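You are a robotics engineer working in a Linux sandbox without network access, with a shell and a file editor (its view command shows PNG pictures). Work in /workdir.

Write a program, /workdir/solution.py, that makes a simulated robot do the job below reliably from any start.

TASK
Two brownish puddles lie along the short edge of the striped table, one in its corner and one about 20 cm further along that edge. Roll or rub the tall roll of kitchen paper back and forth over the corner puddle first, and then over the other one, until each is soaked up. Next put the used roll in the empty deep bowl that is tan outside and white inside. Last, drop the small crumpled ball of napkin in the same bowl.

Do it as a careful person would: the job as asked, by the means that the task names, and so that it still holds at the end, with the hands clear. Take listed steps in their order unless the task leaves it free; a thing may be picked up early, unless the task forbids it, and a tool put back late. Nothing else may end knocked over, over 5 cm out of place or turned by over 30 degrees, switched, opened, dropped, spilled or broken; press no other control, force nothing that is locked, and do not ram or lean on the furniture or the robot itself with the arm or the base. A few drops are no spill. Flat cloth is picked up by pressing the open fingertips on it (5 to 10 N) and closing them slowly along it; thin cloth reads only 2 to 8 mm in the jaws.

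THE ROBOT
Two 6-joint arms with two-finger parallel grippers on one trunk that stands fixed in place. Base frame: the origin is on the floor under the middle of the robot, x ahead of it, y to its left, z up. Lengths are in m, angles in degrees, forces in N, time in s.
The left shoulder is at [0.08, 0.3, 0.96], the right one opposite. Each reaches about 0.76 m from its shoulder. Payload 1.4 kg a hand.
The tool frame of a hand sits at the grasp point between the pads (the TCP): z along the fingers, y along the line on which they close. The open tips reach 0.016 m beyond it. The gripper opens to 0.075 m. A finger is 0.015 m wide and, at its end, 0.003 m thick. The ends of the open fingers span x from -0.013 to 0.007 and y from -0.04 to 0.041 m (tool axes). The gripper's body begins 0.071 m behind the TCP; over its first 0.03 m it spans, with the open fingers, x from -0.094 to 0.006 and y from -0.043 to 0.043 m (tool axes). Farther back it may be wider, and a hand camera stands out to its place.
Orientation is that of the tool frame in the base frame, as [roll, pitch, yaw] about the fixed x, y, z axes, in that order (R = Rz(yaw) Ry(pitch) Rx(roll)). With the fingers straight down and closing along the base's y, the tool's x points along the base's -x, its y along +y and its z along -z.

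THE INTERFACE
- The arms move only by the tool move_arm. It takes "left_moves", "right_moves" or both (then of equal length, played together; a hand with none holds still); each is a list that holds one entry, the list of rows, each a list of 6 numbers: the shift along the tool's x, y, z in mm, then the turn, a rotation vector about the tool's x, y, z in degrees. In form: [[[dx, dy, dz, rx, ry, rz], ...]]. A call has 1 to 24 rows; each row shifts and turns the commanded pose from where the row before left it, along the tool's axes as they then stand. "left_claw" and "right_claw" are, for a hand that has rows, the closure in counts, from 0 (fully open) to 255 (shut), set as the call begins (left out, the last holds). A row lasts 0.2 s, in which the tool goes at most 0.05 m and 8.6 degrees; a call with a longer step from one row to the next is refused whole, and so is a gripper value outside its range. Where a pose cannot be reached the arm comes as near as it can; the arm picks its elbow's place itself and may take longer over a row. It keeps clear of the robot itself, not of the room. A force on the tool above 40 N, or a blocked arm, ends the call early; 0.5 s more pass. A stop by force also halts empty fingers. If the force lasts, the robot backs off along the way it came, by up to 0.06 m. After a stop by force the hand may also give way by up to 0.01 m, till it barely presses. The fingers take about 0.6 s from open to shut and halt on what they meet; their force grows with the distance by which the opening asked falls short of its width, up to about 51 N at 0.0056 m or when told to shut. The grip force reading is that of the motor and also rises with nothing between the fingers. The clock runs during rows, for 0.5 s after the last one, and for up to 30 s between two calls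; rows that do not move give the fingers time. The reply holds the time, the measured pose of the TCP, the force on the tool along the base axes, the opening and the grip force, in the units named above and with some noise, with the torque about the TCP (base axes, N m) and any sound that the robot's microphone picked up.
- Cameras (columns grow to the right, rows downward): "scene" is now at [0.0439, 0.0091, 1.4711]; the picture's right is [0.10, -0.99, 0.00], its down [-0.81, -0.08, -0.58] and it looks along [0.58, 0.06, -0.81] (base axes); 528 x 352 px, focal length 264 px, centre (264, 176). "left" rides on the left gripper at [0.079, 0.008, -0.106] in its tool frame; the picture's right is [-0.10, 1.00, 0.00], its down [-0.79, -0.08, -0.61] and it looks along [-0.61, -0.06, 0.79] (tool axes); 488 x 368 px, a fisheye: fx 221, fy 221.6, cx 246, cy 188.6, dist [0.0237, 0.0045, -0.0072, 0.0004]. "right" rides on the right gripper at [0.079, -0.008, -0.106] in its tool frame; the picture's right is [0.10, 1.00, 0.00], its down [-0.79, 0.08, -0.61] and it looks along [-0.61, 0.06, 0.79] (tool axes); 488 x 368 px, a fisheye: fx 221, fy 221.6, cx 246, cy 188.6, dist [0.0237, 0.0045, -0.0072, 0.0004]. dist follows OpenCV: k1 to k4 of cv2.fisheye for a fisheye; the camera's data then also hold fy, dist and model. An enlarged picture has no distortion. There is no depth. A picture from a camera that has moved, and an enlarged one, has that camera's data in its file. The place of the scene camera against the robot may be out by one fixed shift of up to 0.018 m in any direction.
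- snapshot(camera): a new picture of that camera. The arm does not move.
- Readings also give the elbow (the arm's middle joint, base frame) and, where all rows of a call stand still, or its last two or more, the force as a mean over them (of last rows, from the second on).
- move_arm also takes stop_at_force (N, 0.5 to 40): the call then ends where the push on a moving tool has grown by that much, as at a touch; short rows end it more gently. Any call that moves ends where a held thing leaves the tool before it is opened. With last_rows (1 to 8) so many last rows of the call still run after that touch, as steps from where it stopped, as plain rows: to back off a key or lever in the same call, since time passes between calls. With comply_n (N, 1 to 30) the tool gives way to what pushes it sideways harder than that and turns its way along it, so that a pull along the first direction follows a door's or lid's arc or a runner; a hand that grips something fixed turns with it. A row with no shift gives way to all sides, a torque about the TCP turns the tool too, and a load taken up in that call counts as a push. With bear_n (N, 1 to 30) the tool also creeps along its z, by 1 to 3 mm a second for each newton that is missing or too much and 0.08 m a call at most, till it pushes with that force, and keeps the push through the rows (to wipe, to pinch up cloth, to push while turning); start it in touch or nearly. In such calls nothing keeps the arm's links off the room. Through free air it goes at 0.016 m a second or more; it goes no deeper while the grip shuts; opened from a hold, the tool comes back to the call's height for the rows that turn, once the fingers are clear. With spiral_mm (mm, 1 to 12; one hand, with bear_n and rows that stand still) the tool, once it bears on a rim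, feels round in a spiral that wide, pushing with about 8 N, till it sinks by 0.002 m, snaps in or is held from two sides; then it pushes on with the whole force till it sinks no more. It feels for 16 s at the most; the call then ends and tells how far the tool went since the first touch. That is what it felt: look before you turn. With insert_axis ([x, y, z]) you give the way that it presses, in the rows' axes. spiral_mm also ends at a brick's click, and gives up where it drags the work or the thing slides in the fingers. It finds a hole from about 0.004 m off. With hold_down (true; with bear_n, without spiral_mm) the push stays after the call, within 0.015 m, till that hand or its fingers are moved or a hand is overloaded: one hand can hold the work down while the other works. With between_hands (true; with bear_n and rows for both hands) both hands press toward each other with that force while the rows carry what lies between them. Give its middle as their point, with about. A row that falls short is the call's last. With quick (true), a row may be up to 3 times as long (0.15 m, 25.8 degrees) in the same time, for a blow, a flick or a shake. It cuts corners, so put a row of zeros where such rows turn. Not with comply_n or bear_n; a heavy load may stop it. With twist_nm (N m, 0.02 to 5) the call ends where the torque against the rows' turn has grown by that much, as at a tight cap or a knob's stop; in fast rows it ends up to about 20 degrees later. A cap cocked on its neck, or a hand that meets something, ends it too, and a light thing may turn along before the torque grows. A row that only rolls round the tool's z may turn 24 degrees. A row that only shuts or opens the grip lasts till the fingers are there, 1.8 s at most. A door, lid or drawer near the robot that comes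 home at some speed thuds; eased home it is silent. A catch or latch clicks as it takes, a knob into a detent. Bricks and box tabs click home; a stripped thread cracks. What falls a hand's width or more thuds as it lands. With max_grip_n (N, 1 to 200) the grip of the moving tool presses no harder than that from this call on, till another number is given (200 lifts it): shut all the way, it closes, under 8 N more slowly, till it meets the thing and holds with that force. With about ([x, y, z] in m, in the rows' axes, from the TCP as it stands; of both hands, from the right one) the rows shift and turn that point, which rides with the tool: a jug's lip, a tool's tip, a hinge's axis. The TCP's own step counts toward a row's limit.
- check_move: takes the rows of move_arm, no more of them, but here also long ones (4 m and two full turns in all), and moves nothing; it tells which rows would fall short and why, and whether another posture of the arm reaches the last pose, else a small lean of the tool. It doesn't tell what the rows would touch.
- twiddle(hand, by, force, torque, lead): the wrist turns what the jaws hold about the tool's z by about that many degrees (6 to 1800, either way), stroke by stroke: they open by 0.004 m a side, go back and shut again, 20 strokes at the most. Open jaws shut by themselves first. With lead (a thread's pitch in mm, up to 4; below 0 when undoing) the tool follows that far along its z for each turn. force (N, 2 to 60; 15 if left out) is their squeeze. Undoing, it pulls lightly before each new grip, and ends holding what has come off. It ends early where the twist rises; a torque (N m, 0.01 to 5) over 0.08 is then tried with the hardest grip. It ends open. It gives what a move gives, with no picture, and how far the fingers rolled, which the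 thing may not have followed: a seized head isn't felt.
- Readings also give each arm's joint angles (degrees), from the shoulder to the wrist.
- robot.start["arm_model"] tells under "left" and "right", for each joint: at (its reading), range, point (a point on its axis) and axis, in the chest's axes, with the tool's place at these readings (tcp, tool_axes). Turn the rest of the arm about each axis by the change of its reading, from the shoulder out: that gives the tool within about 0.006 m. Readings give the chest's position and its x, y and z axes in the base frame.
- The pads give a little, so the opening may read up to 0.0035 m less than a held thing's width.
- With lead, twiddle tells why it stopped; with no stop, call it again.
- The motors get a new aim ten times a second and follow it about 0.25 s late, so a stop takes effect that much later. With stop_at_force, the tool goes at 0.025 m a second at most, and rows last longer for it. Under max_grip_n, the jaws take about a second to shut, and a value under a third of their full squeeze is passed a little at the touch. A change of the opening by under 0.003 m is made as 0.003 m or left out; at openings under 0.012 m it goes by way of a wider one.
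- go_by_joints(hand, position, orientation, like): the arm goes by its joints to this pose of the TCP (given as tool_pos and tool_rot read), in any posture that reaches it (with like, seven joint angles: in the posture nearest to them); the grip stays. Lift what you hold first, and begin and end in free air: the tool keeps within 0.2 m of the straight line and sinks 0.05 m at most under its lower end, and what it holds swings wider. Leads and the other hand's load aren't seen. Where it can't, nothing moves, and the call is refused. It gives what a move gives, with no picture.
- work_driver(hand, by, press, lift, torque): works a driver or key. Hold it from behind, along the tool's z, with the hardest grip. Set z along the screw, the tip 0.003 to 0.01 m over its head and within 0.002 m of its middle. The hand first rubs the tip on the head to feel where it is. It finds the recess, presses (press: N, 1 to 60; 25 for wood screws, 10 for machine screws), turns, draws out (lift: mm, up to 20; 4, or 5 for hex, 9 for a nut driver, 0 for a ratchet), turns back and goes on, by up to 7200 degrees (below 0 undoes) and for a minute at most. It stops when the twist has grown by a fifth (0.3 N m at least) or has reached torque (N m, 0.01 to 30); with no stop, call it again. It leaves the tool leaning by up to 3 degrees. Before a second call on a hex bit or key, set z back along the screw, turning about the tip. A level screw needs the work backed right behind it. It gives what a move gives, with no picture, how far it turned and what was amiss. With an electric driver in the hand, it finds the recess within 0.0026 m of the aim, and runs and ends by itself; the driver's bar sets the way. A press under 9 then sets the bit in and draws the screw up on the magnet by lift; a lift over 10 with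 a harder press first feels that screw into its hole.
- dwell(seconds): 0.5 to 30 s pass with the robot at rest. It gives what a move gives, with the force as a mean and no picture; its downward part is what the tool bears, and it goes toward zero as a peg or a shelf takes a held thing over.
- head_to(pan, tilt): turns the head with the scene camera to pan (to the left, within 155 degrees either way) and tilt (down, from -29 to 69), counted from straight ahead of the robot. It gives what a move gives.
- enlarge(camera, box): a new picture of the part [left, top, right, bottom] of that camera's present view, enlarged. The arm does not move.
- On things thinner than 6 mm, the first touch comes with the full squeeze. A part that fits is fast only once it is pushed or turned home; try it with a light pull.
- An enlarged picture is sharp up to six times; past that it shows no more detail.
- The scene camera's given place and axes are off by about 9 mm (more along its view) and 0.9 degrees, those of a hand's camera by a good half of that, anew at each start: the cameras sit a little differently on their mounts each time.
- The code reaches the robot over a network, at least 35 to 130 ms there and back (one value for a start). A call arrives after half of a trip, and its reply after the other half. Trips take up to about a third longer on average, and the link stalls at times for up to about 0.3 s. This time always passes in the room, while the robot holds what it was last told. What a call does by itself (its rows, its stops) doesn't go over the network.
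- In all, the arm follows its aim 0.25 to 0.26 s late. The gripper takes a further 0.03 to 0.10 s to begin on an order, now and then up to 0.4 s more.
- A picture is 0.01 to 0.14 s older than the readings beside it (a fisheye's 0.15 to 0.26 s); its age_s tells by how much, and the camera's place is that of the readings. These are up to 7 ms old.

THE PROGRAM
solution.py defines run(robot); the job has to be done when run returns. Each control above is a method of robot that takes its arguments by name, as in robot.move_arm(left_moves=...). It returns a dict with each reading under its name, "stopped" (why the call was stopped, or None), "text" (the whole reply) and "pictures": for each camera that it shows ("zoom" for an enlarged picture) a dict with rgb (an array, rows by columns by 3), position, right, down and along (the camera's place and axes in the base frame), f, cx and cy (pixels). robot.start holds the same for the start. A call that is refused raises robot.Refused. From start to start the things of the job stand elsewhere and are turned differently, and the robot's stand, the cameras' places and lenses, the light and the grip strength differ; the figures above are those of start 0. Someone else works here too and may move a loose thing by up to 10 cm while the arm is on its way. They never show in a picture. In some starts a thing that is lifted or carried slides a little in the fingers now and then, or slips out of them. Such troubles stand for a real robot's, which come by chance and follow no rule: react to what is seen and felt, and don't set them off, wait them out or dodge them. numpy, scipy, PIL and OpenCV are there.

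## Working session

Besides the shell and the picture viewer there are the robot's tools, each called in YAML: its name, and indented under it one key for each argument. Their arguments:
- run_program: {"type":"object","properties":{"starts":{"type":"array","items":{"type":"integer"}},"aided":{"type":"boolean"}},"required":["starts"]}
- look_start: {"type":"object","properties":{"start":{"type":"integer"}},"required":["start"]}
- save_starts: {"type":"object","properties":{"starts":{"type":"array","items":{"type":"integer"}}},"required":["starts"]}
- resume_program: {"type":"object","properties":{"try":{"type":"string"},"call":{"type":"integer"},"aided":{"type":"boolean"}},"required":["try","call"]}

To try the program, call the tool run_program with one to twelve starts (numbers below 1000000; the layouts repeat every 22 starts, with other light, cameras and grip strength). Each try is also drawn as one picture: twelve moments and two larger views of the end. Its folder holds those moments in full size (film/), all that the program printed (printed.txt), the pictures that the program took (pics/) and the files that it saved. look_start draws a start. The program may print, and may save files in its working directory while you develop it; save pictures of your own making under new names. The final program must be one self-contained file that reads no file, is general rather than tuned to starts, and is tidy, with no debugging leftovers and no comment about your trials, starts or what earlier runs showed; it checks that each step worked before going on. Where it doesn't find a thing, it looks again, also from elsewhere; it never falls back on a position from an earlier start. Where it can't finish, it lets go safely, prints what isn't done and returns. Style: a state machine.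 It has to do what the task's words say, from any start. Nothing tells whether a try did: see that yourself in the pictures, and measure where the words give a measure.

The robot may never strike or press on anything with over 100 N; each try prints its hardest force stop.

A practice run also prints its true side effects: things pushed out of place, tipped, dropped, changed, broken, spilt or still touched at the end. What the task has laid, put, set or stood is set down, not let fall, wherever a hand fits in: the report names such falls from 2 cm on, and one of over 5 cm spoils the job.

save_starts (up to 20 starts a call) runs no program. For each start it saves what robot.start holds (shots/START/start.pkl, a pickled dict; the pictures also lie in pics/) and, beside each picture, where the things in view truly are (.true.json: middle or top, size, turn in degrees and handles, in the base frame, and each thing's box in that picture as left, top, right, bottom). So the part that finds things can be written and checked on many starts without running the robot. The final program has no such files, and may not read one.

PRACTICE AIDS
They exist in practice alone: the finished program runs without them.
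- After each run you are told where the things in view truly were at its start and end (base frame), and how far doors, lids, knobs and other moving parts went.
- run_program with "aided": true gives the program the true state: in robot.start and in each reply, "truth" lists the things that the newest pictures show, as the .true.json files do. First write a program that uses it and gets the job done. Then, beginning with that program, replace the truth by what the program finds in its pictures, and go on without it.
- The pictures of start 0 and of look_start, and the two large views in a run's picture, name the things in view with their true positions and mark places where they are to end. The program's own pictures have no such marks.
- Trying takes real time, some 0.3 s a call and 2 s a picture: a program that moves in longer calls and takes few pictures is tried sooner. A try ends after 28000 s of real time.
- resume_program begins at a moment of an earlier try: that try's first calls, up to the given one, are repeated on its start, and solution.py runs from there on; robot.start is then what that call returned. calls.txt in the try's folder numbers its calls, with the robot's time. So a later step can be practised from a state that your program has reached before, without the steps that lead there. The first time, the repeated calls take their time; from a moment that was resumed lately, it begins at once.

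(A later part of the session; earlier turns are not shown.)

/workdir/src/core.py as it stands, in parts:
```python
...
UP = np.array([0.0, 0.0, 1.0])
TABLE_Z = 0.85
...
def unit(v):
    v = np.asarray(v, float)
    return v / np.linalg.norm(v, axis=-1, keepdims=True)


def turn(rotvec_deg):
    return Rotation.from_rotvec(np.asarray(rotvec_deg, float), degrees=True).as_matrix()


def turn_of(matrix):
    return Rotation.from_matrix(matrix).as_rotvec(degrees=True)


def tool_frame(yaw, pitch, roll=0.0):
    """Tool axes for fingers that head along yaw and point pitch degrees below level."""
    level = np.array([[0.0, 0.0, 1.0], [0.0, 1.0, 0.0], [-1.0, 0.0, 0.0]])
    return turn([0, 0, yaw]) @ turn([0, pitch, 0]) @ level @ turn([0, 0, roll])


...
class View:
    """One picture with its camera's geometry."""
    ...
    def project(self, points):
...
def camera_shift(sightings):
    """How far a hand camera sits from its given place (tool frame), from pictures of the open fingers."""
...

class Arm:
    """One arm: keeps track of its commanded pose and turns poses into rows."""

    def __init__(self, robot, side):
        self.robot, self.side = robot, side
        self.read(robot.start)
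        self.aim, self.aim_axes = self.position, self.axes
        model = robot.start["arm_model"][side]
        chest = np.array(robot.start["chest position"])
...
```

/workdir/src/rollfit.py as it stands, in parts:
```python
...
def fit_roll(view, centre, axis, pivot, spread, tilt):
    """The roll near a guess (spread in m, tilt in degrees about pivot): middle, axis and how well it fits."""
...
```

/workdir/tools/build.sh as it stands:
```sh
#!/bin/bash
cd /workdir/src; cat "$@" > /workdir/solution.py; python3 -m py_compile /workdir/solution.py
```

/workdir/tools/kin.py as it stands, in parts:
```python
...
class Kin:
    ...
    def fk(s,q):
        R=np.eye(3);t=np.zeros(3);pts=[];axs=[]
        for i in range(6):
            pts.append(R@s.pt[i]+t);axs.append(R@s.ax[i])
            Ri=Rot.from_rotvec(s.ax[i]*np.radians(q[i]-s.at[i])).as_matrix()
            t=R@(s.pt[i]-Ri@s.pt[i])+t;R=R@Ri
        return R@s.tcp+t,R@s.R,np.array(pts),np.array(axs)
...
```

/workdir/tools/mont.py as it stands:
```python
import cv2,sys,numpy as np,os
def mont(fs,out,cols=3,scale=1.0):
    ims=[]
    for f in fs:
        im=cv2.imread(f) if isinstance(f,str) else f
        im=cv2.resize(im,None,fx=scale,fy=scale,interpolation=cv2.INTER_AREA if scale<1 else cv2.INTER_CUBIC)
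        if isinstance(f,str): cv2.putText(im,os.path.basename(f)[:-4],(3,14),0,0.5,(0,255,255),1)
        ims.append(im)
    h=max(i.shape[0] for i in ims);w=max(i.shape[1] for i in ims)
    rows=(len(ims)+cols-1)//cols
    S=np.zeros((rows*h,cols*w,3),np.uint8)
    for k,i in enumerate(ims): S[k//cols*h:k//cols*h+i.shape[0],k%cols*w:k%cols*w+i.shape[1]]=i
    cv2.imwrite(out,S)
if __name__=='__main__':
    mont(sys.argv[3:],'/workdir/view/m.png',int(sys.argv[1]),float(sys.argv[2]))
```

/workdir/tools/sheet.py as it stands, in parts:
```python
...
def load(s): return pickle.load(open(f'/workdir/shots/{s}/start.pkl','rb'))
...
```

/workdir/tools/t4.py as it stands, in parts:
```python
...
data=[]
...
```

```bash
cd /workdir; cat tools/t4.py; python3 - <<'E'
import pickle,sys,cv2,numpy as np
sys.path.insert(0,'tools')
from mont import mont
ims=[]
for s in range(11):
    D=pickle.load(open(f'/workdir/runs/006_start{s}/data.pkl','rb'))
    im=D['roll']['rgb'][:,:,::-1].copy()[:,134:394].copy();cv2.putText(im,f"{s} yaw {D['truth']['kitchen roll']['yaw']}",(3,20),0,0.6,(0,255,0),2);ims.append(im)
mont(ims,'view/m.png',6,1)
E
```

```text
import sys,time,pickle;sys.path.insert(0,'/workdir/tools')
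from mont import mont
exec(open('/workdir/src/core.py').read()+open('/workdir/src/rollfit.py').read())
data=[]
for s in range(11):
    D=pickle.load(open(f'/workdir/runs/006_start{s}/data.pkl','rb'));st=D['start']
    class R: start=st
    a=Arm(R,'left');T=D['truth']['kitchen roll'];c0=np.array(T['centre'])
    sh=camera_shift([(View(st['pictures']['left']),a.position,a.axes)])
    v=View(D['roll']);c,ax,val=fit_roll(v,c0,UP,c0,0.012,0.7)
    print(s,'scene',((c-c0)*1000).round(1),np.degrees(ax[:2]).round(1),round(val,2));data.append((v,c,ax,T['yaw']))
    p,q,A,_=D['hand'][0];v=View(p);v.origin=v.origin+A@sh
    c,ax,val=fit_roll(v,c0,UP,q,0.012,4);data.append((v,c,ax,T['yaw']))
pickle.dump([(vars(v),c,ax,y) for v,c,ax,y in data],open('/workdir/view/flap.pkl','wb'))
def corners(m,c,ax,yaw):
    e1=turn([0,0,yaw])[:,0];e1=unit(e1-ax*(ax@e1));e2=np.cross(ax,e1)
    f=lambda r,a,z:c+r*(np.cos(a)*e1+np.sin(a)*e2)+z*ax
    return np.array([f(m[0],m[1],m[4]),f(m[2],m[3],m[4]),f(m[2],m[3],m[5]),f(m[0],m[1],m[5])])
def sc(m):
    tot=0
    for v,c,ax,yaw in data:
        C=corners(m,c,ax,yaw);P=[];O=[]
        for i,n in ((0,5),(1,16),(2,5)):
            t=(np.arange(n)+.5)[:,None]/n;p=C[i]+(C[i+1]-C[i])*t;P.append(p);O.append(unit(np.cross(C[i+1]-C[i],p-v.origin)))
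        px,o=v.outline(np.vstack(P),np.vstack(O))
        tot+=saturate(contrast(v.colours(px+1.5*o),v.colours(px-1.5*o)),0.25)@v.colours(px,cv2.dilate(v.paper,np.ones((3,3))))/26
    return tot/len(data)
for v,_,_,_ in data: v.paper=paper_map(v)
res=sorted([(sc([.034,a-.7,r,a,-.075,.08]),a,r) for a in np.radians(np.arange(-180,180,5)) for r in (.05,.055,.06,.065)],reverse=True)[:5]
print([(round(s,3),np.degrees(a).round(),r) for s,a,r in res])
_,a,r=res[0];m=np.array([.034,a-.7,r,a,-.075,.08]);sg=np.array([0,.3,.003,.05,.006,.006]);rng=np.random.default_rng(0);b=sc(m)
for i in range(1200):
    n=m+sg*rng.normal(size=6)*(rng.random(6)<.4)*(1 if i<700 else .3);x=sc(n)
    if x>b:m,b=n,x
print(b,m,np.degrees(m[[1,3]]))
ims=[]
for v,c,ax,yaw in data:
    im=v.rgb[:,:,::-1].astype(np.uint8).copy()
    for u in v.project(corners(m,c,ax,yaw)): cv2.circle(im,(int(u[0]*16),int(u[1]*16)),28,(0,255,0),-1,cv2.LINE_AA,4)
    u=v.project(c).astype(int);im=np.pad(im,((200,200),(200,200),(0,0)))[u[1]+70:u[1]+330,u[0]+110:u[0]+290].copy();cv2.putText(im,str(yaw),(2,14),0,.5,(0,255,255));ims.append(im)
mont(ims,'/workdir/view/m.png',8,1.1)
```

View /workdir/view/m.png

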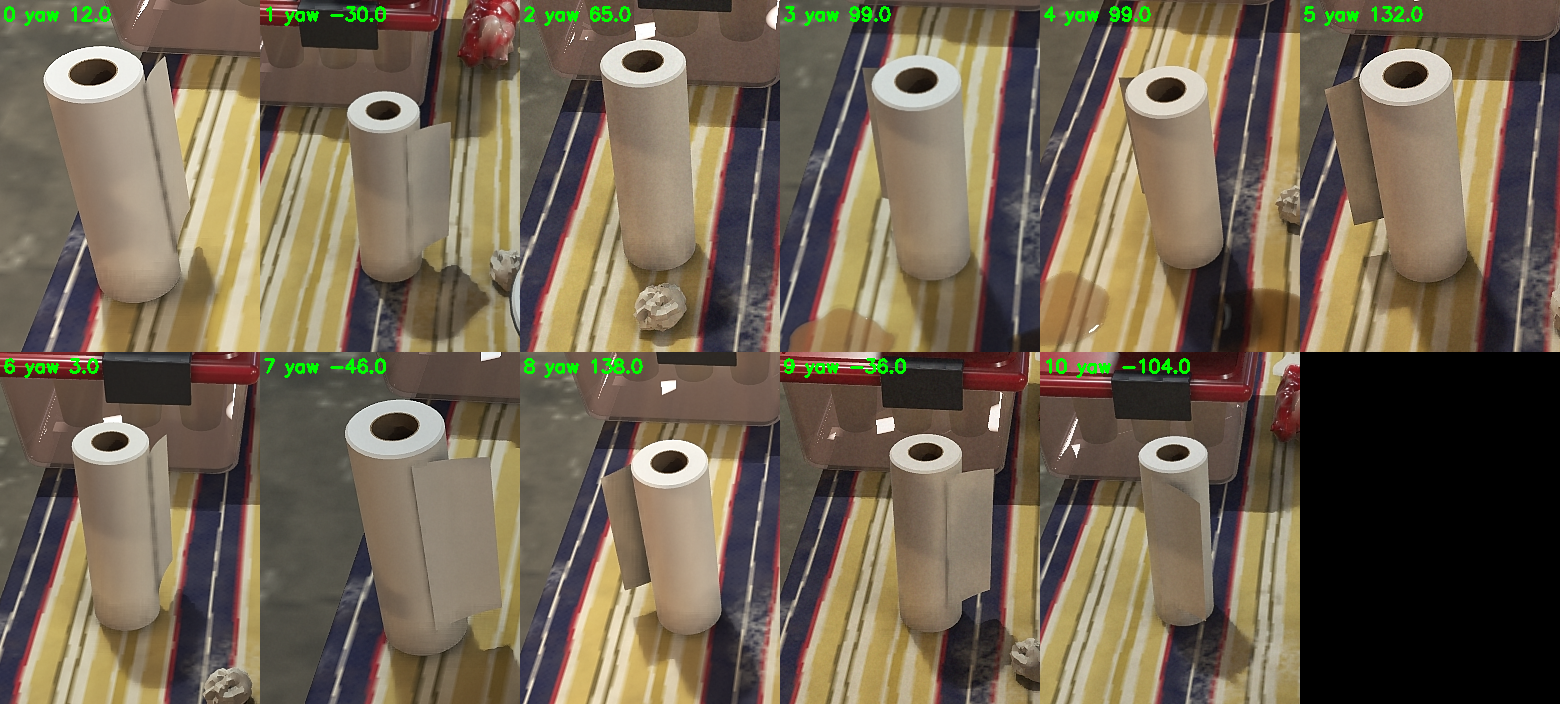

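```bash
cd /workdir; python3 - <<'E'
s=open('src/core.py').read()
s=s[:s.index('class Arm:')].rstrip()+'\n'
open('src/core.py','w').write(s)
E
cat > src/arm.py <<'E'


def swing_about(position, axes, point, rotvec):
    rotation = turn(rotvec)
    return point + rotation @ (position - point), rotation @ axes


class Arm:
    """One arm. Its poses are the read ones put right by the wrist joints' offsets."""

    def __init__(self, robot, side):
        self.robot, self.side = robot, side
        model = robot.start["arm_model"][side]
        points = np.array(model["point"]) + robot.start["chest position"]
        tcp = np.array(model["tcp"]) + robot.start["chest position"]
        axes = Rotation.from_matrix(np.array(model["tool_axes"]).T).as_matrix()
        wrist = points[6] + axes[:, 2] * (axes[:, 2] @ (points[5] - points[6]))
        self.base = np.r_[points[0, :2], points[1, 2]]
        self.shoulder_offset = np.linalg.norm(points[1] - self.base)
        self.span = np.linalg.norm(points[3] - points[1]) + np.linalg.norm(points[4] - points[3])
        self.to_wrist = axes.T @ (wrist - tcp)
        self.wrist_link = np.linalg.norm(wrist - points[4])
        self.home = tcp, axes
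        self.camera_shift = np.zeros(3)
        self.bend, self.twist, self.offset = 0.0, 0.0, np.zeros(3)
        self.read(robot.start)
        self.command = self.reading

    def joints_of(self, position, axes):
        """The wrist's middle, the point where the hand pitches, and the axis of that pitch."""
        wrist = position + axes @ self.to_wrist
        normal = unit(np.cross(UP, wrist - self.base))
        return wrist, wrist - self.wrist_link * unit(axes[:, 2] - normal * (normal @ axes[:, 2])), normal

    def bent(self, position, axes, bend, twist):
        wrist, pitch_point, normal = self.joints_of(position, axes)
        return swing_about(*swing_about(position, axes, wrist, twist * axes[:, 2]), pitch_point, bend * normal)

    def calibrate(self, bend, twist):
        self.bend, self.twist = bend, twist
        self.offset = self.home[0] - self.bent(*self.home, bend, twist)[0]
        self.position, self.axes = self.to_true(*self.reading)

    def to_true(self, position, axes):
        position, axes = self.bent(position, axes, self.bend, self.twist)
        return position + self.offset, axes

    def to_read(self, position, axes):
        return self.bent(position - self.offset, axes, -self.bend, -self.twist)

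    @property
    def aim(self):
        return self.to_true(*self.command)

    def read(self, reply):
        self.reply = reply
        self.reading = (np.array(reply[self.side + "_tool_pos"]),
                        Rotation.from_euler("xyz", reply[self.side + "_tool_rot"], degrees=True).as_matrix())
        self.position, self.axes = self.to_true(*self.reading)
        self.gap = reply[self.side + "_finger_gap"]

    def heading(self, point):
        way = np.asarray(point)[:2] - (self.base + self.offset)[:2]
        return float(np.degrees(np.arctan2(way[1], way[0])))

    def spare(self, position, axes):
        """How much farther than this pose the arm stretches while its elbow stays usefully bent."""
        _, pitch_point, normal = self.joints_of(position - self.offset, axes)
        shoulder = self.base + self.shoulder_offset * np.cross(normal, UP)
        return self.span - 0.011 - np.linalg.norm(pitch_point - shoulder)

    def follow(self, poses, step=0.035, angle=7.0, claw=None, **options):
        """Commands the tool through poses on straight lines; returns why it was stopped, or None."""
        stations, (position, axes) = [self.command], self.aim
        for goal, goal_axes in poses:
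            way, swing = np.asarray(goal) - position, turn_of(axes.T @ goal_axes)
            count = max(1, int(np.ceil(max(np.linalg.norm(way) / step, np.linalg.norm(swing) / angle))))
            stations += [self.to_read(position + way * k / count, axes @ turn(swing * k / count))
                         for k in range(1, count + 1)]
            position, axes = np.asarray(goal), goal_axes
        rows = [np.r_[1000 * a.T @ (q - p), turn_of(a.T @ b)].tolist()
                for (p, a), (q, b) in zip(stations[:-1], stations[1:])]
        if claw is not None:
            options[self.side + "_claw"] = int(claw)
        for first in range(0, len(rows), 24):
            options[self.side + "_moves"] = [rows[first:first + 24]]
            self.read(self.robot.move_arm(**options))
            if self.reply["stopped"] or "short" in self.reply["text"]:
                print([l for l in self.reply["text"].split("\n") if "short" in l], self.reply["stopped"])  # DEBUG
                self.command = self.reading
                return self.reply["stopped"] or "out of reach"
            self.command = stations[min(first + 24, len(rows))]
        return None

    def move(self, position, axes=None, **options):
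        return self.follow([(position, self.aim[1] if axes is None else axes)], **options)

    def shift(self, way, **options):
        return self.move(self.aim[0] + way, **options)

    def trim(self, target, tolerance=0.001):
        """Brings the fingers onto a target, across their length, by the wrist's light joints alone."""
        for _ in range(4):
            miss = (target - self.position) @ self.axes
            if np.hypot(*miss[:2]) < tolerance:
                break
            position, axes = self.aim
            wrist, pitch_point, normal = self.joints_of(position - self.offset, axes)
            wrist, pitch_point = wrist + self.offset, pitch_point + self.offset
            sway = unit(np.cross(axes[:, 2], normal))
            effects = np.column_stack([np.cross(sway, position - wrist), np.cross(normal, position - pitch_point)])
            angles = np.clip(np.degrees(np.linalg.solve((axes.T @ effects)[:2], miss[:2])), -4, 4)
            self.move(*swing_about(*swing_about(position, axes, wrist, angles[0] * sway),
                                   pitch_point, angles[1] * normal))

    def grip(self, claw, **options):
        return self.follow([self.aim] * 4, claw=claw, **options)

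    def view_of(self, picture, reading):
        """A picture of the hand's camera, placed where that camera truly was."""
        view = View(picture)
        position, axes = self.to_true(*reading)
        view.origin = position + axes @ (reading[1].T @ (view.origin - reading[0]) + self.camera_shift)
        view.axes = axes @ reading[1].T @ view.axes
        return view

    def look(self):
        self.read(self.robot.snapshot(camera=self.side))
        return self.view_of(self.reply["pictures"][self.side], self.reading)
E
python3 - <<'E'
import sys;sys.path.insert(0,'/workdir/tools')
exec(open('/workdir/src/core.py').read()+open('/workdir/src/arm.py').read())
import pickle
from kin import Kin
st,c,ax,log=pickle.load(open('/workdir/runs/010_start0/data.pkl','rb'))
class R: start=st
a=Arm(R,'left');K=Kin(st['arm_model']['left']);print(a.base,a.shoulder_offset,a.span,a.to_wrist,a.wrist_link)
a.calibrate(-4,2);d=np.array([0,0,0,-4,0,-2]);t=K.fk(K.at)[0]-K.fk(K.at+d)[0]
e=[]
for l in log:
    q=l[0][[0,1,3,4,5,6]];p,R_,pts,_=K.fk(q);p2,R2=a.to_true(p,R_);f=K.fk(q+d)
    e.append([np.linalg.norm(p2-f[0]-t),np.linalg.norm(turn_of(R2@f[1].T)),np.linalg.norm(a.to_read(p2,R2)[0]-p),a.spare(p2,R2)-(a.span-.011-np.linalg.norm(pts[3]-pts[1]))])
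print(np.abs(e).max(0))
E
```

```text
[0.0601 0.3    0.9598] 0.020000249998437525 0.5162108027260078 [-4.39929003e-02  8.00398118e-06 -1.66216229e-01] 0.07407766150250156
[2.76868139e-06 1.08846631e-03 2.54384052e-16 1.49283785e-04]
```

```bash
cd /workdir; python3 - <<'E'
import pickle,sys,cv2,numpy as np
sys.path.insert(0,'tools')
from mont import mont
ims=[]
for s in (0,6,9,2):
    D=pickle.load(open(f'/workdir/runs/006_start{s}/data.pkl','rb'))
    im=D['hand'][1][0]['rgb'][::-1,::-1,::-1].copy();ims.append(im[:,110:380].copy())
mont(ims,'view/m.png',4,1.5)
E
```

```text
(no output)
```

View /workdir/view/m.png

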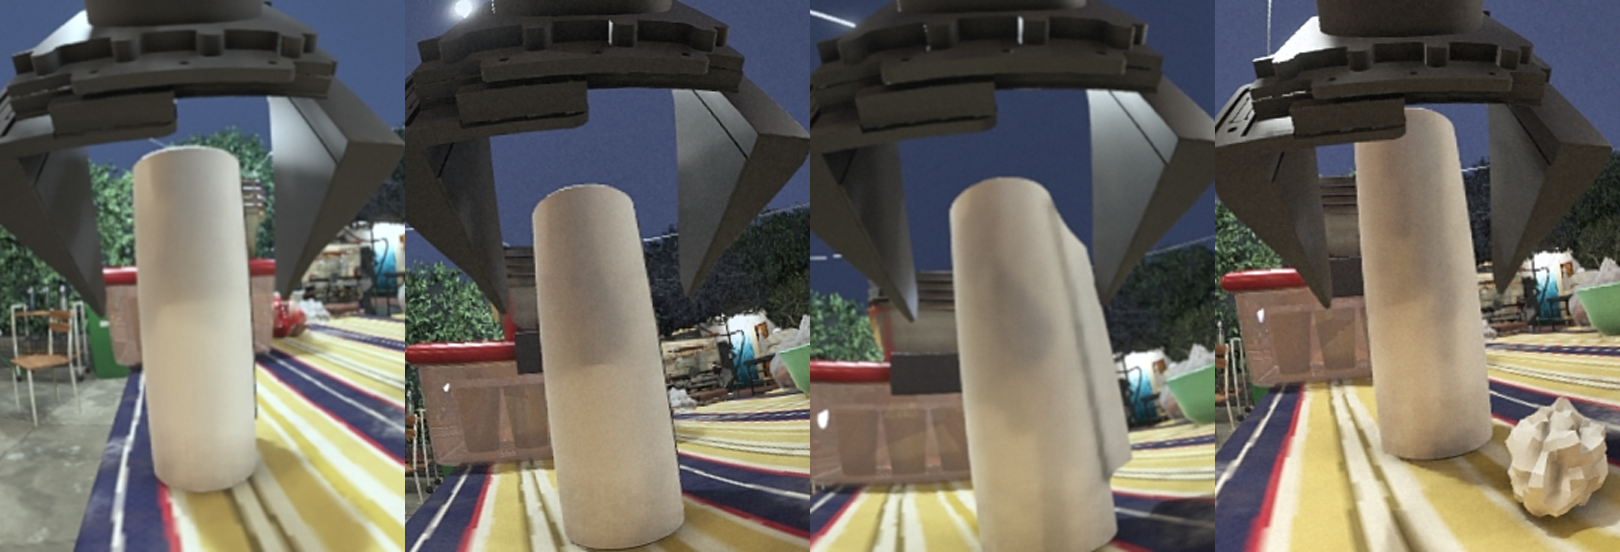

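```bash
cd /workdir; cat > tools/t8.py <<'E'
import sys,time,pickle;sys.path.insert(0,'/workdir/tools')
exec(open('/workdir/src/core.py').read()+open('/workdir/src/arm.py').read()+open('/workdir/src/rollfit.py').read())
np.set_printoptions(precision=1,suppress=True,linewidth=200)
DS=[]
for s in (0,1,2,4,5,6,8):
    D=pickle.load(open(f'/workdir/runs/006_start{s}/data.pkl','rb'));st=D['start']
    class R: start=st
    a=Arm(R,'left');a.camera_shift=camera_shift([(View(st['pictures']['left']),a.position,a.axes)]);DS.append((D,a))
for ROLL_RADIUS,ROLL_LENGTH in ((.034,.198),(.034,.193),(.0333,.193),(.0327,.193),(.0333,.189)):
  out=[]
  for D,a in DS:
    c0=np.array(D['truth']['kitchen roll']['centre'])
    for p,q,A,_ in D['hand']:
        a.calibrate(0,0);c,ax,val=fit_roll(a.view_of(p,(q,A)),c0,UP,q,0.015,4)
        def corr(d):
            a.calibrate(*d);p1,R1=a.to_true(q,A);return p1+R1@A.T@(c-q),R1@A.T@ax
        def res(d):
            cc,aa=corr(d);return np.r_[(cc[2]-0.949)*1000/2,np.degrees(aa[:2])/1.5]
        d=least_squares(res,[0,0]).x;cc,aa=corr(d);H=turn([0,0,a.heading(c0)])
        out.append(np.r_[(cc-c0)@H*1000,np.degrees(aa@H)[:2],val*100,d[0]])
  out=np.array(out);print(ROLL_RADIUS,ROLL_LENGTH,out.mean(0),out.std(0),out[[0,1,4,5,10,11],-1])
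E
python3 tools/t8.py
```

```text
0.034 0.198 [ 6.4 -2.4 -0.6 -1.8  0.  31.4 -1.9] [1.9 1.7 0.7 1.9 0.  4.  3.1] [-4.7 -4.6  5.2  5.4 -2.2 -2.3]
0.034 0.193 [ 4.  -2.6 -0.7 -2.   0.  29.1 -1.9] [2.8 1.8 0.8 2.1 0.  3.6 3. ] [-4.5 -4.4  5.1  5.3 -2.2 -2.5]
0.0333 0.193 [ 1.6 -2.1 -0.6 -1.6 -0.  30.8 -1.8] [2.3 1.7 0.6 1.8 0.  4.3 3. ] [-4.6 -4.5  5.1  5.3 -2.2 -2.4]
0.0327 0.193 [-0.8 -2.  -0.6 -1.7 -0.  30.4 -1.8] [2.  1.5 0.8 2.4 0.  4.4 3. ] [-4.6 -4.4  4.9  5.4 -2.3 -2.4]
0.0333 0.189 [-0.4 -2.3 -0.6 -1.6  0.  29.1 -1.8] [2.9 1.8 0.7 1.9 0.  3.9 3. ] [-4.5 -4.3  5.   5.2 -2.2 -2.4]
```

```bash
cd /workdir; sed -i 's/^ROLL_RADIUS, ROLL_LENGTH, CORE_RADIUS = .*/ROLL_RADIUS, ROLL_LENGTH, CORE_RADIUS = 0.0332, 0.197, 0.016/' src/core.py
cat > src/dev.py <<'E'

import pickle
np.set_printoptions(precision=3, suppress=True, linewidth=200)
def truth(robot_reply):
    return {t['name']: t for t in robot_reply.get('truth', [])}
def show(tag, arm):
    p, a = arm.aim
    print(f"{tag:10s} t={arm.reply['time_s']:.0f} p={arm.position} err={((arm.position-p)*1000).round(1)} rot={turn_of(arm.axes@a.T).round(1)} F={arm.reply[arm.side+'_ft_force']} gap={arm.gap} gf={arm.reply[arm.side+'_finger_force']} {(arm.reply['stopped'] or '')[:50]}", arm.reply.get('sound',''))
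def zoom_at(robot, P, k, c=None):
    c = c or View(robot.snapshot(camera='scene')['pictures']['scene'])
    u, v = c.project(P)
    w, h = 528/k, 352/k
    l = np.clip(u-w/2, 0, 528-w); t = np.clip(v-h/2, 0, 352-h)
    return robot.enlarge(camera='scene', box=[int(l), int(t), int(l+w), int(t+h)])
def tr(arm, name='kitchen roll', fresh=False):
    t = truth(arm.robot.snapshot(camera='scene') if fresh else arm.reply).get(name)
    if t: print('     true', name[-6:], t['centre'], 'tilt', t['tilt'], 'yaw', t['yaw'], 'z', t['foot_top_z'], 'in hand', ((t['centre']-arm.position)@arm.axes*1000).round(1))
    return t
E
cat > src/exp6.py <<'E'
def calibrate(arm, fits):
    def corrected():
        out = []
        for reading, c, ax in fits:
            p, R = arm.to_true(*reading); out.append((p+R@c, R@ax))
        return out
    def res(d):
        arm.calibrate(*d)
        return np.concatenate([np.r_[(c[2]-TABLE_Z-0.099)/0.002, np.degrees(ax[:2])/1.5] for c, ax in corrected()])
    arm.calibrate(*least_squares(res, [arm.bend, arm.twist], loss='soft_l1', diff_step=None).x)
    return corrected()[-1]
def best_pitch(arm, point, yaw, most, least=-14):
    return next((p for p in range(most, least, -2) if arm.spare(point, tool_frame(yaw, p)) > 0.002), least)
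def shallow(robot, arm, roll, fits, most=10):
    yaw = arm.heading(roll); u = turn([0, 0, yaw])[:, 0]
    c = np.r_[roll[:2], TABLE_Z+0.099]
    if not fits:
        for d, pitch in ((0.15, 35), (0.11, 25)):
            arm.move(c-u*d+0.07*UP, tool_frame(yaw, pitch)); arm.shift(np.zeros(3))
            c, ax, val = fit_roll(arm.look(), c, UP, arm.position, 0.02 if not fits else 0.006, 4 if not fits else 2)
            fits.append((arm.reading, (c-arm.position)@arm.axes, ax@arm.axes))
            c, ax = calibrate(arm, fits); print('fit', c, np.degrees(ax[:2]), round(val, 2), 'cal', arm.bend, arm.twist)
    top = c+UP*0.099
    pitch = best_pitch(arm, top-u*0.006-UP*0.005, yaw, most); R = tool_frame(yaw, pitch)
    drop = 0.007*np.cos(np.radians(pitch))+0.010*np.sin(np.radians(pitch))
    for d in (0.07, 0.055):
        g = top-UP*(0.015-drop)-u*0.004
        arm.move(g-u*d, R); arm.trim(g-u*d); arm.shift(np.zeros(3))
        c, ax, val = fit_roll(arm.look(), top-UP*0.099, UP, top, 0.004, 1.0); top = c+ax*0.099
        print('top', top, np.degrees(ax[:2]), round(val, 2))
    g = top-UP*(0.015-drop)-u*0.004
    for d in (0.055, 0.028, 0.014, 0.0):
        if d < 0.05: arm.shift(u*((g-u*d-arm.position)@u), step=0.008)
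        arm.trim(g-u*d); show(f'in {d}', arm)
    tr(arm)
    arm.grip(255); show('shut', arm); tr(arm)
    return (c-arm.position)@arm.axes, ax@arm.axes, pitch
def run(robot):
    T = truth(robot.start); arm = Arm(robot, 'left')
    arm.camera_shift = camera_shift([(arm.view_of(robot.start['pictures']['left'], arm.reading), arm.position, arm.axes)])
    roll = np.array(T['kitchen roll']['centre']); bowl = np.array(T['enamel bowl']['centre'])
    arm.move([0.36, 0.3, 1.05], tool_frame(0, 55))
    robot.head_to(pan=8, tilt=48)
    c, ax, pitch = shallow(robot, arm, roll, []); print('pitch', pitch, 'in hand', c*1000, ax)
    fit = fit_roll(arm.look(), arm.position+arm.axes@c, arm.axes@ax, arm.position, 0.004, 3); print('held', (fit[0]-arm.position)@arm.axes*1000, fit[1]@arm.axes, fit[2])
    R0 = arm.axes; yaw0 = arm.heading(roll); z0 = arm.position[2]; u = turn([0, 0, yaw0])[:, 0]
    P = bowl[:2]+[-0.065, 0.37]
    def pose(xy, dz):
        R = turn([0, 0, arm.heading(xy)-yaw0])@R0
        return np.r_[xy-(R@c)[:2], z0+dz], R
    arm.move(arm.aim[0]+0.03*UP-0.02*u, step=0.01); show('lift', arm); tr(arm)
    arm.move(*pose(roll[:2]-u[:2]*0.04, 0.06), step=0.01); show('lift', arm); tr(arm)
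    arm.move(*pose(P, 0.06), step=0.02); show('over', arm); tr(arm)
    for dz in (0.02, 0.01, 0, -0.005, -0.01):
        arm.move(*pose(P, dz), step=0.005); show(f'dz {dz}', arm); tr(arm)
    for dx in (0, 0.02, -0.02):
        for dy in (0.03, -0.03):
            arm.move(*pose(P+[dx, dy], -0.01), step=0.012); show('rub', arm); tr(arm)
    arm.move(*pose(P+[0.1, 0.0], 0.06), step=0.02); tr(arm)
    zoom_at(robot, np.r_[P+[0, -0.05], 0.85], 4)
E
tools/build.sh core.py arm.py rollfit.py dev.py exp6.py
```

```text
(no output)
```

run_program:
  starts: [1,9,24]
  aided: true

```text
start 1: the program crashed; ended at 6 s after 5 calls; force stops 0; side effects: none; picture: runs/012_start1/film.png
truly, at the start (base frame, m): kitchen roll middle [0.709, 0.099, 0.949], turned -30.0 degrees; enamel bowl middle [0.54, -0.13, 0.915], turned -90.0 degrees; crumpled napkin middle [0.691, -0.03, 0.87], turned -158.0 degrees; dough crate middle [0.625, -0.395, 0.896], turned -86.0 degrees; dough crate lid middle [0.625, -0.395, 0.945], turned -86.0 degrees; striped cloth middle [0.628, -0.39, 0.946], its own corners [[0.397, -0.237, 0.933], [0.433, -0.57, 0.925], [0.843, -0.539, 0.928], [0.814, -0.223, 0.908]], 92% lying open
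truly, at the end (base frame, m): kitchen roll middle [0.709, 0.099, 0.949], turned -30.0 degrees; enamel bowl middle [0.54, -0.13, 0.915], turned -90.0 degrees; crumpled napkin middle [0.691, -0.03, 0.87], turned -158.0 degrees; dough crate middle [0.625, -0.395, 0.896], turned -86.0 degrees; dough crate lid middle [0.625, -0.395, 0.945], turned -86.0 degrees; striped cloth middle [0.628, -0.39, 0.946], its own corners [[0.397, -0.237, 0.933], [0.433, -0.57, 0.925], [0.843, -0.539, 0.928], [0.814, -0.223, 0.908]], 92% lying open; red storage box latch middle [0.973, 0.187, 0.996], turned to -0.0 degrees (shut 0.0, open 80.0)
truly, parts that move: red storage box latch turns from 0 (shut) to 80 (open) degrees: -0 at the start, -0 to -0 on the way, -0 at the end
Traceback (most recent call last):
  File "solution.py", line 420, in run
    c, ax, pitch = shallow(robot, arm, roll, []); print('pitch', pitch, 'in hand', c*1000, ax)
                   ~~~~~~~^^^^^^^^^^^^^^^^^^^^^^
  File "solution.py", line 396, in shallow
    c, ax, val = fit_roll(arm.look(), c, UP, arm.position, 0.02 if not fits else 0.006, 4 if not fits else 2)
                          ~~~~~~~~^^
  File "solution.py", line 264, in look
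    self.read(self.robot.snapshot(camera=self.side))
    ~~~~~~~~~^^^^^^^^^^^^^^^^^^^^^^^^^^^^^^^^^^^^^^^
  File "solution.py", line 193, in read
    self.reading = (np.array(reply[self.side + "_tool_pos"]),
                             ~~~~~^^^^^^^^^^^^^^^^^^^^^^^^^
KeyError: 'left_tool_pos'

start 9: the program crashed; ended at 7 s after 5 calls; force stops 0; side effects: none; picture: runs/012_start9/film.png
truly, at the start (base frame, m): kitchen roll middle [0.78, 0.105, 0.949], turned -36.0 degrees; enamel bowl middle [0.59, -0.18, 0.915], turned -90.0 degrees; crumpled napkin middle [0.698, -0.006, 0.87], turned -132.0 degrees; dough crate middle [0.675, -0.445, 0.896], turned -86.0 degrees; dough crate lid middle [0.675, -0.445, 0.945], turned -86.0 degrees; striped cloth middle [0.678, -0.44, 0.946], its own corners [[0.447, -0.287, 0.933], [0.483, -0.62, 0.925], [0.893, -0.589, 0.928], [0.864, -0.273, 0.908]], 92% lying open
truly, at the end (base frame, m): kitchen roll middle [0.78, 0.105, 0.949], turned -36.0 degrees; enamel bowl middle [0.59, -0.18, 0.915], turned -90.0 degrees; crumpled napkin middle [0.698, -0.006, 0.87], turned -132.0 degrees; red storage box latch middle [1.023, 0.137, 0.996], turned to -0.0 degrees (shut 0.0, open 80.0); dough crate middle [0.675, -0.445, 0.896], turned -86.0 degrees; dough crate lid middle [0.675, -0.445, 0.945], turned -86.0 degrees; striped cloth middle [0.678, -0.44, 0.946], its own corners [[0.447, -0.287, 0.933], [0.483, -0.62, 0.925], [0.893, -0.589, 0.928], [0.864, -0.273, 0.908]], 92% lying open
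truly, parts that move: red storage box latch turns from 0 (shut) to 80 (open) degrees: -0 at the start, -0 to -0 on the way, -0 at the end
Traceback (most recent call last):
  File "solution.py", line 420, in run
    c, ax, pitch = shallow(robot, arm, roll, []); print('pitch', pitch, 'in hand', c*1000, ax)
                   ~~~~~~~^^^^^^^^^^^^^^^^^^^^^^
  File "solution.py", line 396, in shallow
    c, ax, val = fit_roll(arm.look(), c, UP, arm.position, 0.02 if not fits else 0.006, 4 if not fits else 2)
                          ~~~~~~~~^^
  File "solution.py", line 264, in look
    self.read(self.robot.snapshot(camera=self.side))
    ~~~~~~~~~^^^^^^^^^^^^^^^^^^^^^^^^^^^^^^^^^^^^^^^
  File "solution.py", line 193, in read
    self.reading = (np.array(reply[self.side + "_tool_pos"]),
                             ~~~~~^^^^^^^^^^^^^^^^^^^^^^^^^
KeyError: 'left_tool_pos'

start 24: the program crashed; ended at 6 s after 5 calls; force stops 0; side effects: none; picture: runs/012_start24/film.png
truly, at the start (base frame, m): kitchen roll middle [0.733, 0.137, 0.949], turned 65.0 degrees; enamel bowl middle [0.54, -0.18, 0.915], turned -90.0 degrees; crumpled napkin middle [0.639, 0.122, 0.87], turned -43.0 degrees; dough crate middle [0.625, -0.445, 0.896], turned -86.0 degrees; dough crate lid middle [0.625, -0.445, 0.945], turned -86.0 degrees; striped cloth middle [0.628, -0.44, 0.946], its own corners [[0.397, -0.287, 0.933], [0.433, -0.62, 0.925], [0.843, -0.589, 0.928], [0.814, -0.273, 0.908]], 92% lying open
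truly, at the end (base frame, m): kitchen roll middle [0.733, 0.137, 0.949], turned 65.0 degrees; enamel bowl middle [0.54, -0.18, 0.915], turned -90.0 degrees; crumpled napkin middle [0.639, 0.122, 0.87], turned -43.0 degrees; dough crate middle [0.625, -0.445, 0.896], turned -86.0 degrees; dough crate lid middle [0.625, -0.445, 0.945], turned -86.0 degrees; striped cloth middle [0.628, -0.44, 0.946], its own corners [[0.397, -0.287, 0.933], [0.433, -0.62, 0.925], [0.843, -0.589, 0.928], [0.814, -0.273, 0.908]], 92% lying open; red storage box latch middle [0.973, 0.137, 0.996], turned to -0.0 degrees (shut 0.0, open 80.0)
truly, parts that move: red storage box latch turns from 0 (shut) to 80 (open) degrees: -0 at the start, -0 to -0 on the way, -0 at the end
Traceback (most recent call last):
  File "solution.py", line 420, in run
    c, ax, pitch = shallow(robot, arm, roll, []); print('pitch', pitch, 'in hand', c*1000, ax)
                   ~~~~~~~^^^^^^^^^^^^^^^^^^^^^^
  File "solution.py", line 396, in shallow
    c, ax, val = fit_roll(arm.look(), c, UP, arm.position, 0.02 if not fits else 0.006, 4 if not fits else 2)
                          ~~~~~~~~^^
  File "solution.py", line 264, in look
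    self.read(self.robot.snapshot(camera=self.side))
    ~~~~~~~~~^^^^^^^^^^^^^^^^^^^^^^^^^^^^^^^^^^^^^^^
  File "solution.py", line 193, in read
    self.reading = (np.array(reply[self.side + "_tool_pos"]),
                             ~~~~~^^^^^^^^^^^^^^^^^^^^^^^^^
KeyError: 'left_tool_pos'
```

```bash
cd /workdir; python3 - <<'E'
s=open('src/arm.py').read()
s=s.replace('''        self.read(self.robot.snapshot(camera=self.side))
        return self.view_of(self.reply["pictures"][self.side], self.reading)''','''        self.follow([self.aim])
        return self.view_of(self.robot.snapshot(camera=self.side)["pictures"][self.side], self.reading)''')
open('src/arm.py','w').write(s)
s=open('src/exp6.py').read().replace("; arm.shift(np.zeros(3))","")
open('src/exp6.py','w').write(s)
E
tools/build.sh core.py arm.py rollfit.py dev.py exp6.py
```

```text
(no output)
```

run_program:
  starts: [1]
  aided: true

```text
start 1: the program ran to its end; ended at 52 s after 47 calls; force stops 0; side effects: kitchen roll is still touched; picture: runs/013_start1/film.png
truly, at the start (base frame, m): kitchen roll middle [0.709, 0.099, 0.949], turned -30.0 degrees; enamel bowl middle [0.54, -0.13, 0.915], turned -90.0 degrees; crumpled napkin middle [0.691, -0.03, 0.87], turned -158.0 degrees; dough crate middle [0.625, -0.395, 0.896], turned -86.0 degrees; dough crate lid middle [0.625, -0.395, 0.945], turned -86.0 degrees; striped cloth middle [0.628, -0.39, 0.946], its own corners [[0.397, -0.237, 0.933], [0.433, -0.57, 0.925], [0.843, -0.539, 0.928], [0.814, -0.223, 0.908]], 92% lying open
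truly, at the end (base frame, m): kitchen roll middle [0.577, 0.237, 1.003], turned -17.0 degrees; enamel bowl middle [0.54, -0.13, 0.915], turned -90.0 degrees; crumpled napkin middle [0.691, -0.03, 0.87], turned -158.0 degrees; dough crate middle [0.625, -0.395, 0.896], turned -86.0 degrees; dough crate lid middle [0.625, -0.395, 0.945], turned -86.0 degrees; striped cloth middle [0.628, -0.39, 0.946], its own corners [[0.397, -0.237, 0.933], [0.433, -0.57, 0.925], [0.843, -0.539, 0.928], [0.814, -0.223, 0.908]], 92% lying open; red storage box latch middle [0.973, 0.187, 0.996], turned to -0.0 degrees (shut 0.0, open 80.0)
truly, parts that move: red storage box latch turns from 0 (shut) to 80 (open) degrees: -0 at the start, -0 to -0 on the way, -0 at the end; red storage box lid turns from 0 (shut) to 110 (open) degrees: -0 at the start, -0 to -0 on the way, -0 at the end
.108] in hand [83.   1.4 30.6]
dz 0.02    t=36 p=[0.468 0.237 1.055] err=[-2.3 -0.4 -3.6] rot=[ 0.3  1.4 -0.1] F=[-0.4, -0.9, 1.7] gap=0.0536 gf=45.6  
     true n roll [0.479, 0.237, 0.968] tilt 3 yaw -18.0 z [0.867, 1.069] in hand [82.7  1.3 30. ]
dz 0.01    t=37 p=[0.469 0.237 1.045] err=[-1.4 -0.4 -3.8] rot=[ 0.3  1.3 -0. ] F=[1.1, -1.2, 2.9] gap=0.0536 gf=45.9  
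     true n roll [0.48, 0.237, 0.958] tilt 3 yaw -18.0 z [0.857, 1.058] in hand [82.6  1.3 29.9]
dz 0       t=38 p=[0.47  0.237 1.038] err=[-0.9 -0.6 -1. ] rot=[ 0.2  0.8 -0. ] F=[-1.0, -1.5, 1.9] gap=0.0536 gf=44.7  
     true n roll [0.482, 0.237, 0.95] tilt 3 yaw -18.0 z [0.85, 1.051] in hand [83.3  1.7 30.7]
dz -0.005  t=39 p=[0.47  0.237 1.037] err=[-0.3 -0.5  3.2] rot=[ 0.1 -0.1 -0. ] F=[0.0, -0.8, 2.3] gap=0.0536 gf=46.1  
     true n roll [0.484, 0.237, 0.95] tilt 2 yaw -18.0 z [0.85, 1.05] in hand [82.7  1.8 30.7]
dz -0.01   t=40 p=[0.471 0.237 1.037] err=[ 1.  -0.5  7.8] rot=[-0.  -0.9  0. ] F=[1.0, -0.9, 2.9] gap=0.0536 gf=45.7  
     true n roll [0.486, 0.237, 0.95] tilt 1 yaw -18.0 z [0.85, 1.05] in hand [82.6  1.9 30.1]
rub        t=41 p=[0.474 0.262 1.036] err=[ 3.7 -5.4  7.1] rot=[-0.8 -1.  -0.8] F=[3.0, -1.0, -0.5] gap=0.0536 gf=45.8  
     true n roll [0.489, 0.26, 0.949] tilt 0 yaw -15.0 z [0.85, 1.049] in hand [82.9  0.6 30.1]
rub        t=43 p=[0.471 0.214 1.037] err=[0.9 5.8 8. ] rot=[ 0.3 -1.5  1.3] F=[-3.0, 2.8, -0.5] gap=0.0536 gf=45.4  
     true n roll [0.487, 0.216, 0.95] tilt 2 yaw -20.0 z [0.85, 1.05] in hand [83.   4.5 30. ]
rub        t=45 p=[0.49  0.262 1.036] err=[-0.4 -5.5  7.1] rot=[-1.  -1.4 -1. ] F=[-6.2, -2.1, 1.2] gap=0.0536 gf=45.4  
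     true n roll [0.505, 0.26, 0.949] tilt 1 yaw -15.0 z [0.85, 1.049] in hand [83.1  1.  29.8]
rub        t=46 p=[0.492 0.214 1.037] err=[1.6 5.6 7.7] rot=[ 0.3 -1.6  1.1] F=[-4.0, 2.1, 0.6] gap=0.0536 gf=45.4  
     true n roll [0.508, 0.216, 0.95] tilt 2 yaw -20.0 z [0.85, 1.05] in hand [82.7  4.7 30.1]
rub        t=48 p=[0.455 0.263 1.036] err=[ 4.5 -4.3  6.8] rot=[-0.5 -1.3 -0.4] F=[4.6, -2.5, 1.2] gap=0.0536 gf=45.0  
     true n roll [0.471, 0.262, 0.949] tilt 0 yaw -15.0 z [0.85, 1.049] in hand [82.6  1.1 30.9]
rub        t=50 p=[0.452 0.212 1.037] err=[1.8 3.7 8. ] rot=[ 0.2 -1.6  1. ] F=[-3.5, 2.1, 1.3] gap=0.0536 gf=44.9  
     true n roll [0.469, 0.213, 0.95] tilt 2 yaw -21.0 z [0.85, 1.05] in hand [82.8  4.1 31. ]
     true n roll [0.577, 0.237, 1.003] tilt 4 yaw -17.0 z [0.902, 1.104] in hand [83.4  2.9 29.1]
```

```bash
cd /workdir; head -22 runs/013_start1/printed.txt; ls runs/013_start1/pics | tail -4; python3 tools/mont.py 2 1.2 runs/013_start1/pics/047_zoom.png $(ls runs/013_start1/pics/*left.png | tail -1)
```

```text
fit [0.706 0.098 0.949] [-4.118  0.457] 0.24 cal -3.918005561937558 3.86187085850986
fit [0.712 0.098 0.948] [-1.757 -0.083] 0.21 cal -3.940593703366122 3.0113030508874004
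top [0.709 0.102 1.046] [-0.778 -0.484] 0.02
top [0.708 0.102 1.045] [-0.506 -0.618] 0.03
in 0.055   t=18 p=[0.65  0.12  1.039] err=[-1.9 -2.3  4.6] rot=[-0.3 -0.6 -0.4] F=[-1.6, -0.3, -0.1] gap=0.0749 gf=0.1  
in 0.028   t=21 p=[0.677 0.113 1.039] err=[-1.8 -1.2  5.3] rot=[-0.2 -0.4 -0.5] F=[-9.7, 2.1, -2.0] gap=0.0749 gf=0.1  
in 0.014   t=22 p=[0.69  0.108 1.039] err=[-2.7 -1.3  5.1] rot=[-0.2 -0.3 -0.4] F=[-8.1, 2.0, -1.4] gap=0.0749 gf=0.1  
in 0.0     t=25 p=[0.704 0.103 1.039] err=[-0.6 -1.4  9.9] rot=[-0.5 -1.1 -0.2] F=[4.0, -2.3, 1.7] gap=0.0749 gf=0.0  
     true n roll [0.713, 0.098, 0.95] tilt 2 yaw -25.0 z [0.85, 1.05] in hand [85.6 -2.3 27.7]
shut       t=27 p=[0.704 0.102 1.039] err=[-1.  -3.   9.5] rot=[-0.6 -1.1 -0.3] F=[-1.0, -0.6, 0.4] gap=0.0543 gf=49.5  
     true n roll [0.715, 0.102, 0.95] tilt 1 yaw -27.0 z [0.85, 1.05] in hand [85.1  3.9 28.2]
pitch 10 in hand [90.386  3.214 22.547] [-0.979 -0.016 -0.203]
held [95.006 11.39  21.587] [-0.987 -0.023 -0.159] 0.04759327112031016
lift       t=29 p=[0.687 0.109 1.043] err=[  1.2  -1.2 -16.5] rot=[ 0.2  1.8 -0.1] F=[12.5, -5.6, 1.3] gap=0.0543 gf=50.1  
     true n roll [0.694, 0.109, 0.952] tilt 4 yaw -27.0 z [0.851, 1.053] in hand [86.3  2.2 29.6]
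lift       t=31 p=[0.669 0.109 1.081] err=[  2.7   0.7 -18. ] rot=[ 0.6  2.1 -0.3] F=[9.9, -2.0, 0.5] gap=0.0543 gf=49.0  
     true n roll [0.678, 0.112, 0.99] tilt 3 yaw -27.0 z [0.89, 1.091] in hand [86.4  5.5 29.4]
over       t=34 p=[0.472 0.236 1.095] err=[ 1.2 -1.4 -4.3] rot=[ 0.3  0.8 -0.1] F=[4.9, -2.6, 1.3] gap=0.0536 gf=45.2  
     true n roll [0.484, 0.236, 1.007] tilt 3 yaw -18.0 z [0.906, 1.108] in hand [83.   1.4 30.6]
dz 0.02    t=36 p=[0.468 0.237 1.055] err=[-2.3 -0.4 -3.6] rot=[ 0.3  1.4 -0.1] F=[-0.4, -0.9, 1.7] gap=0.0536 gf=45.6  
     true n roll [0.479, 0.237, 0.968] tilt 3 yaw -18.0 z [0.867, 1.069] in hand [82.7  1.3 30. ]
dz 0.01    t=37 p=[0.469 0.237 1.045] err=[-1.4 -0.4 -3.8] rot=[ 0.3  1.3 -0. ] F=[1.1, -1.2, 2.9] gap=0.0536 gf=45.9  
054_scene.json
054_scene.png
055_zoom.json
055_zoom.png[ WARN:0@0.017] global loadsave.cpp:275 findDecoder imread_('runs/013_start1/pics/047_zoom.png'): can't open/read file: check file path/integrity
Traceback (most recent call last):
  File "/workdir/tools/mont.py", line 15, in <module>
    mont(sys.argv[3:],'/workdir/view/m.png',int(sys.argv[1]),float(sys.argv[2]))
    ~~~~^^^^^^^^^^^^^^^^^^^^^^^^^^^^^^^^^^^^^^^^^^^^^^^^^^^^^^^^^^^^^^^^^^^^^^^^
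  File "/workdir/tools/mont.py", line 6, in mont
    im=cv2.resize(im,None,fx=scale,fy=scale,interpolation=cv2.INTER_AREA if scale<1 else cv2.INTER_CUBIC)
cv2.error: OpenCV(4.12.0) /io/opencv/modules/imgproc/src/resize.cpp:4208: error: (-215:Assertion failed) !ssize.empty() in function 'resize'
```

View /workdir/view/m.png

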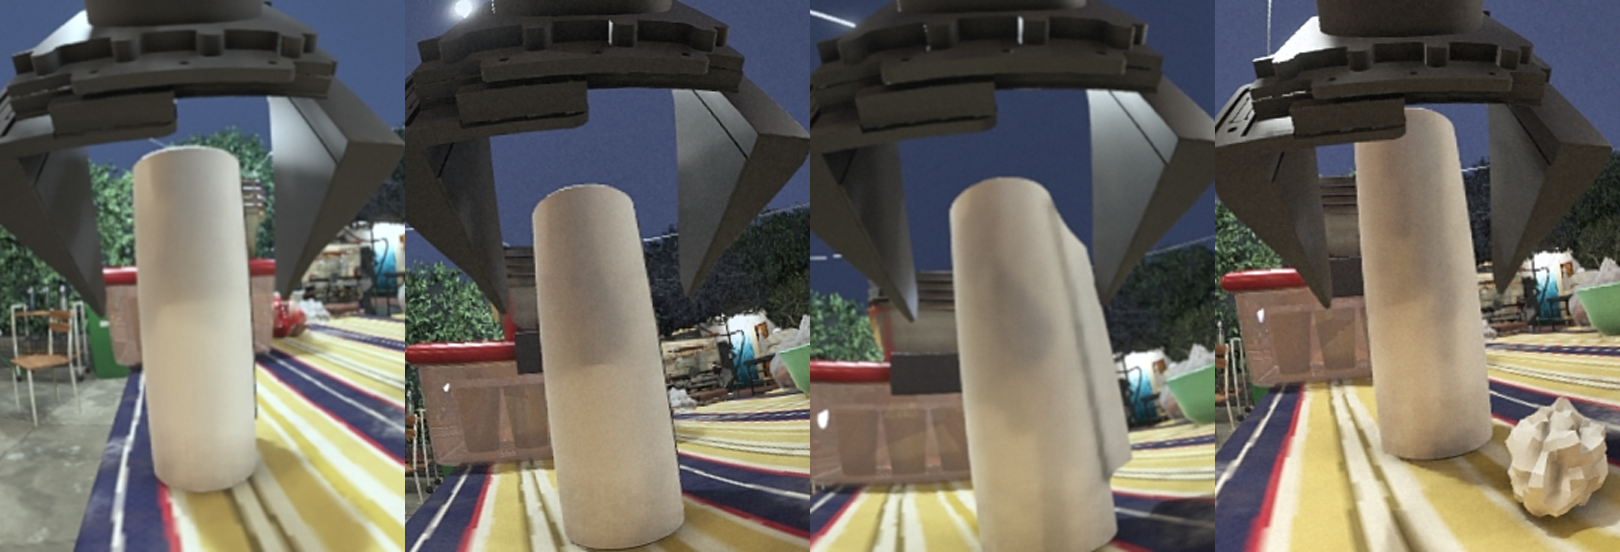

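```bash
cd /workdir; python3 tools/mont.py 3 0.9 runs/013_start1/pics/055_zoom.png $(ls runs/013_start1/pics/*left.png | tail -2)
```

```text
(no output)
```

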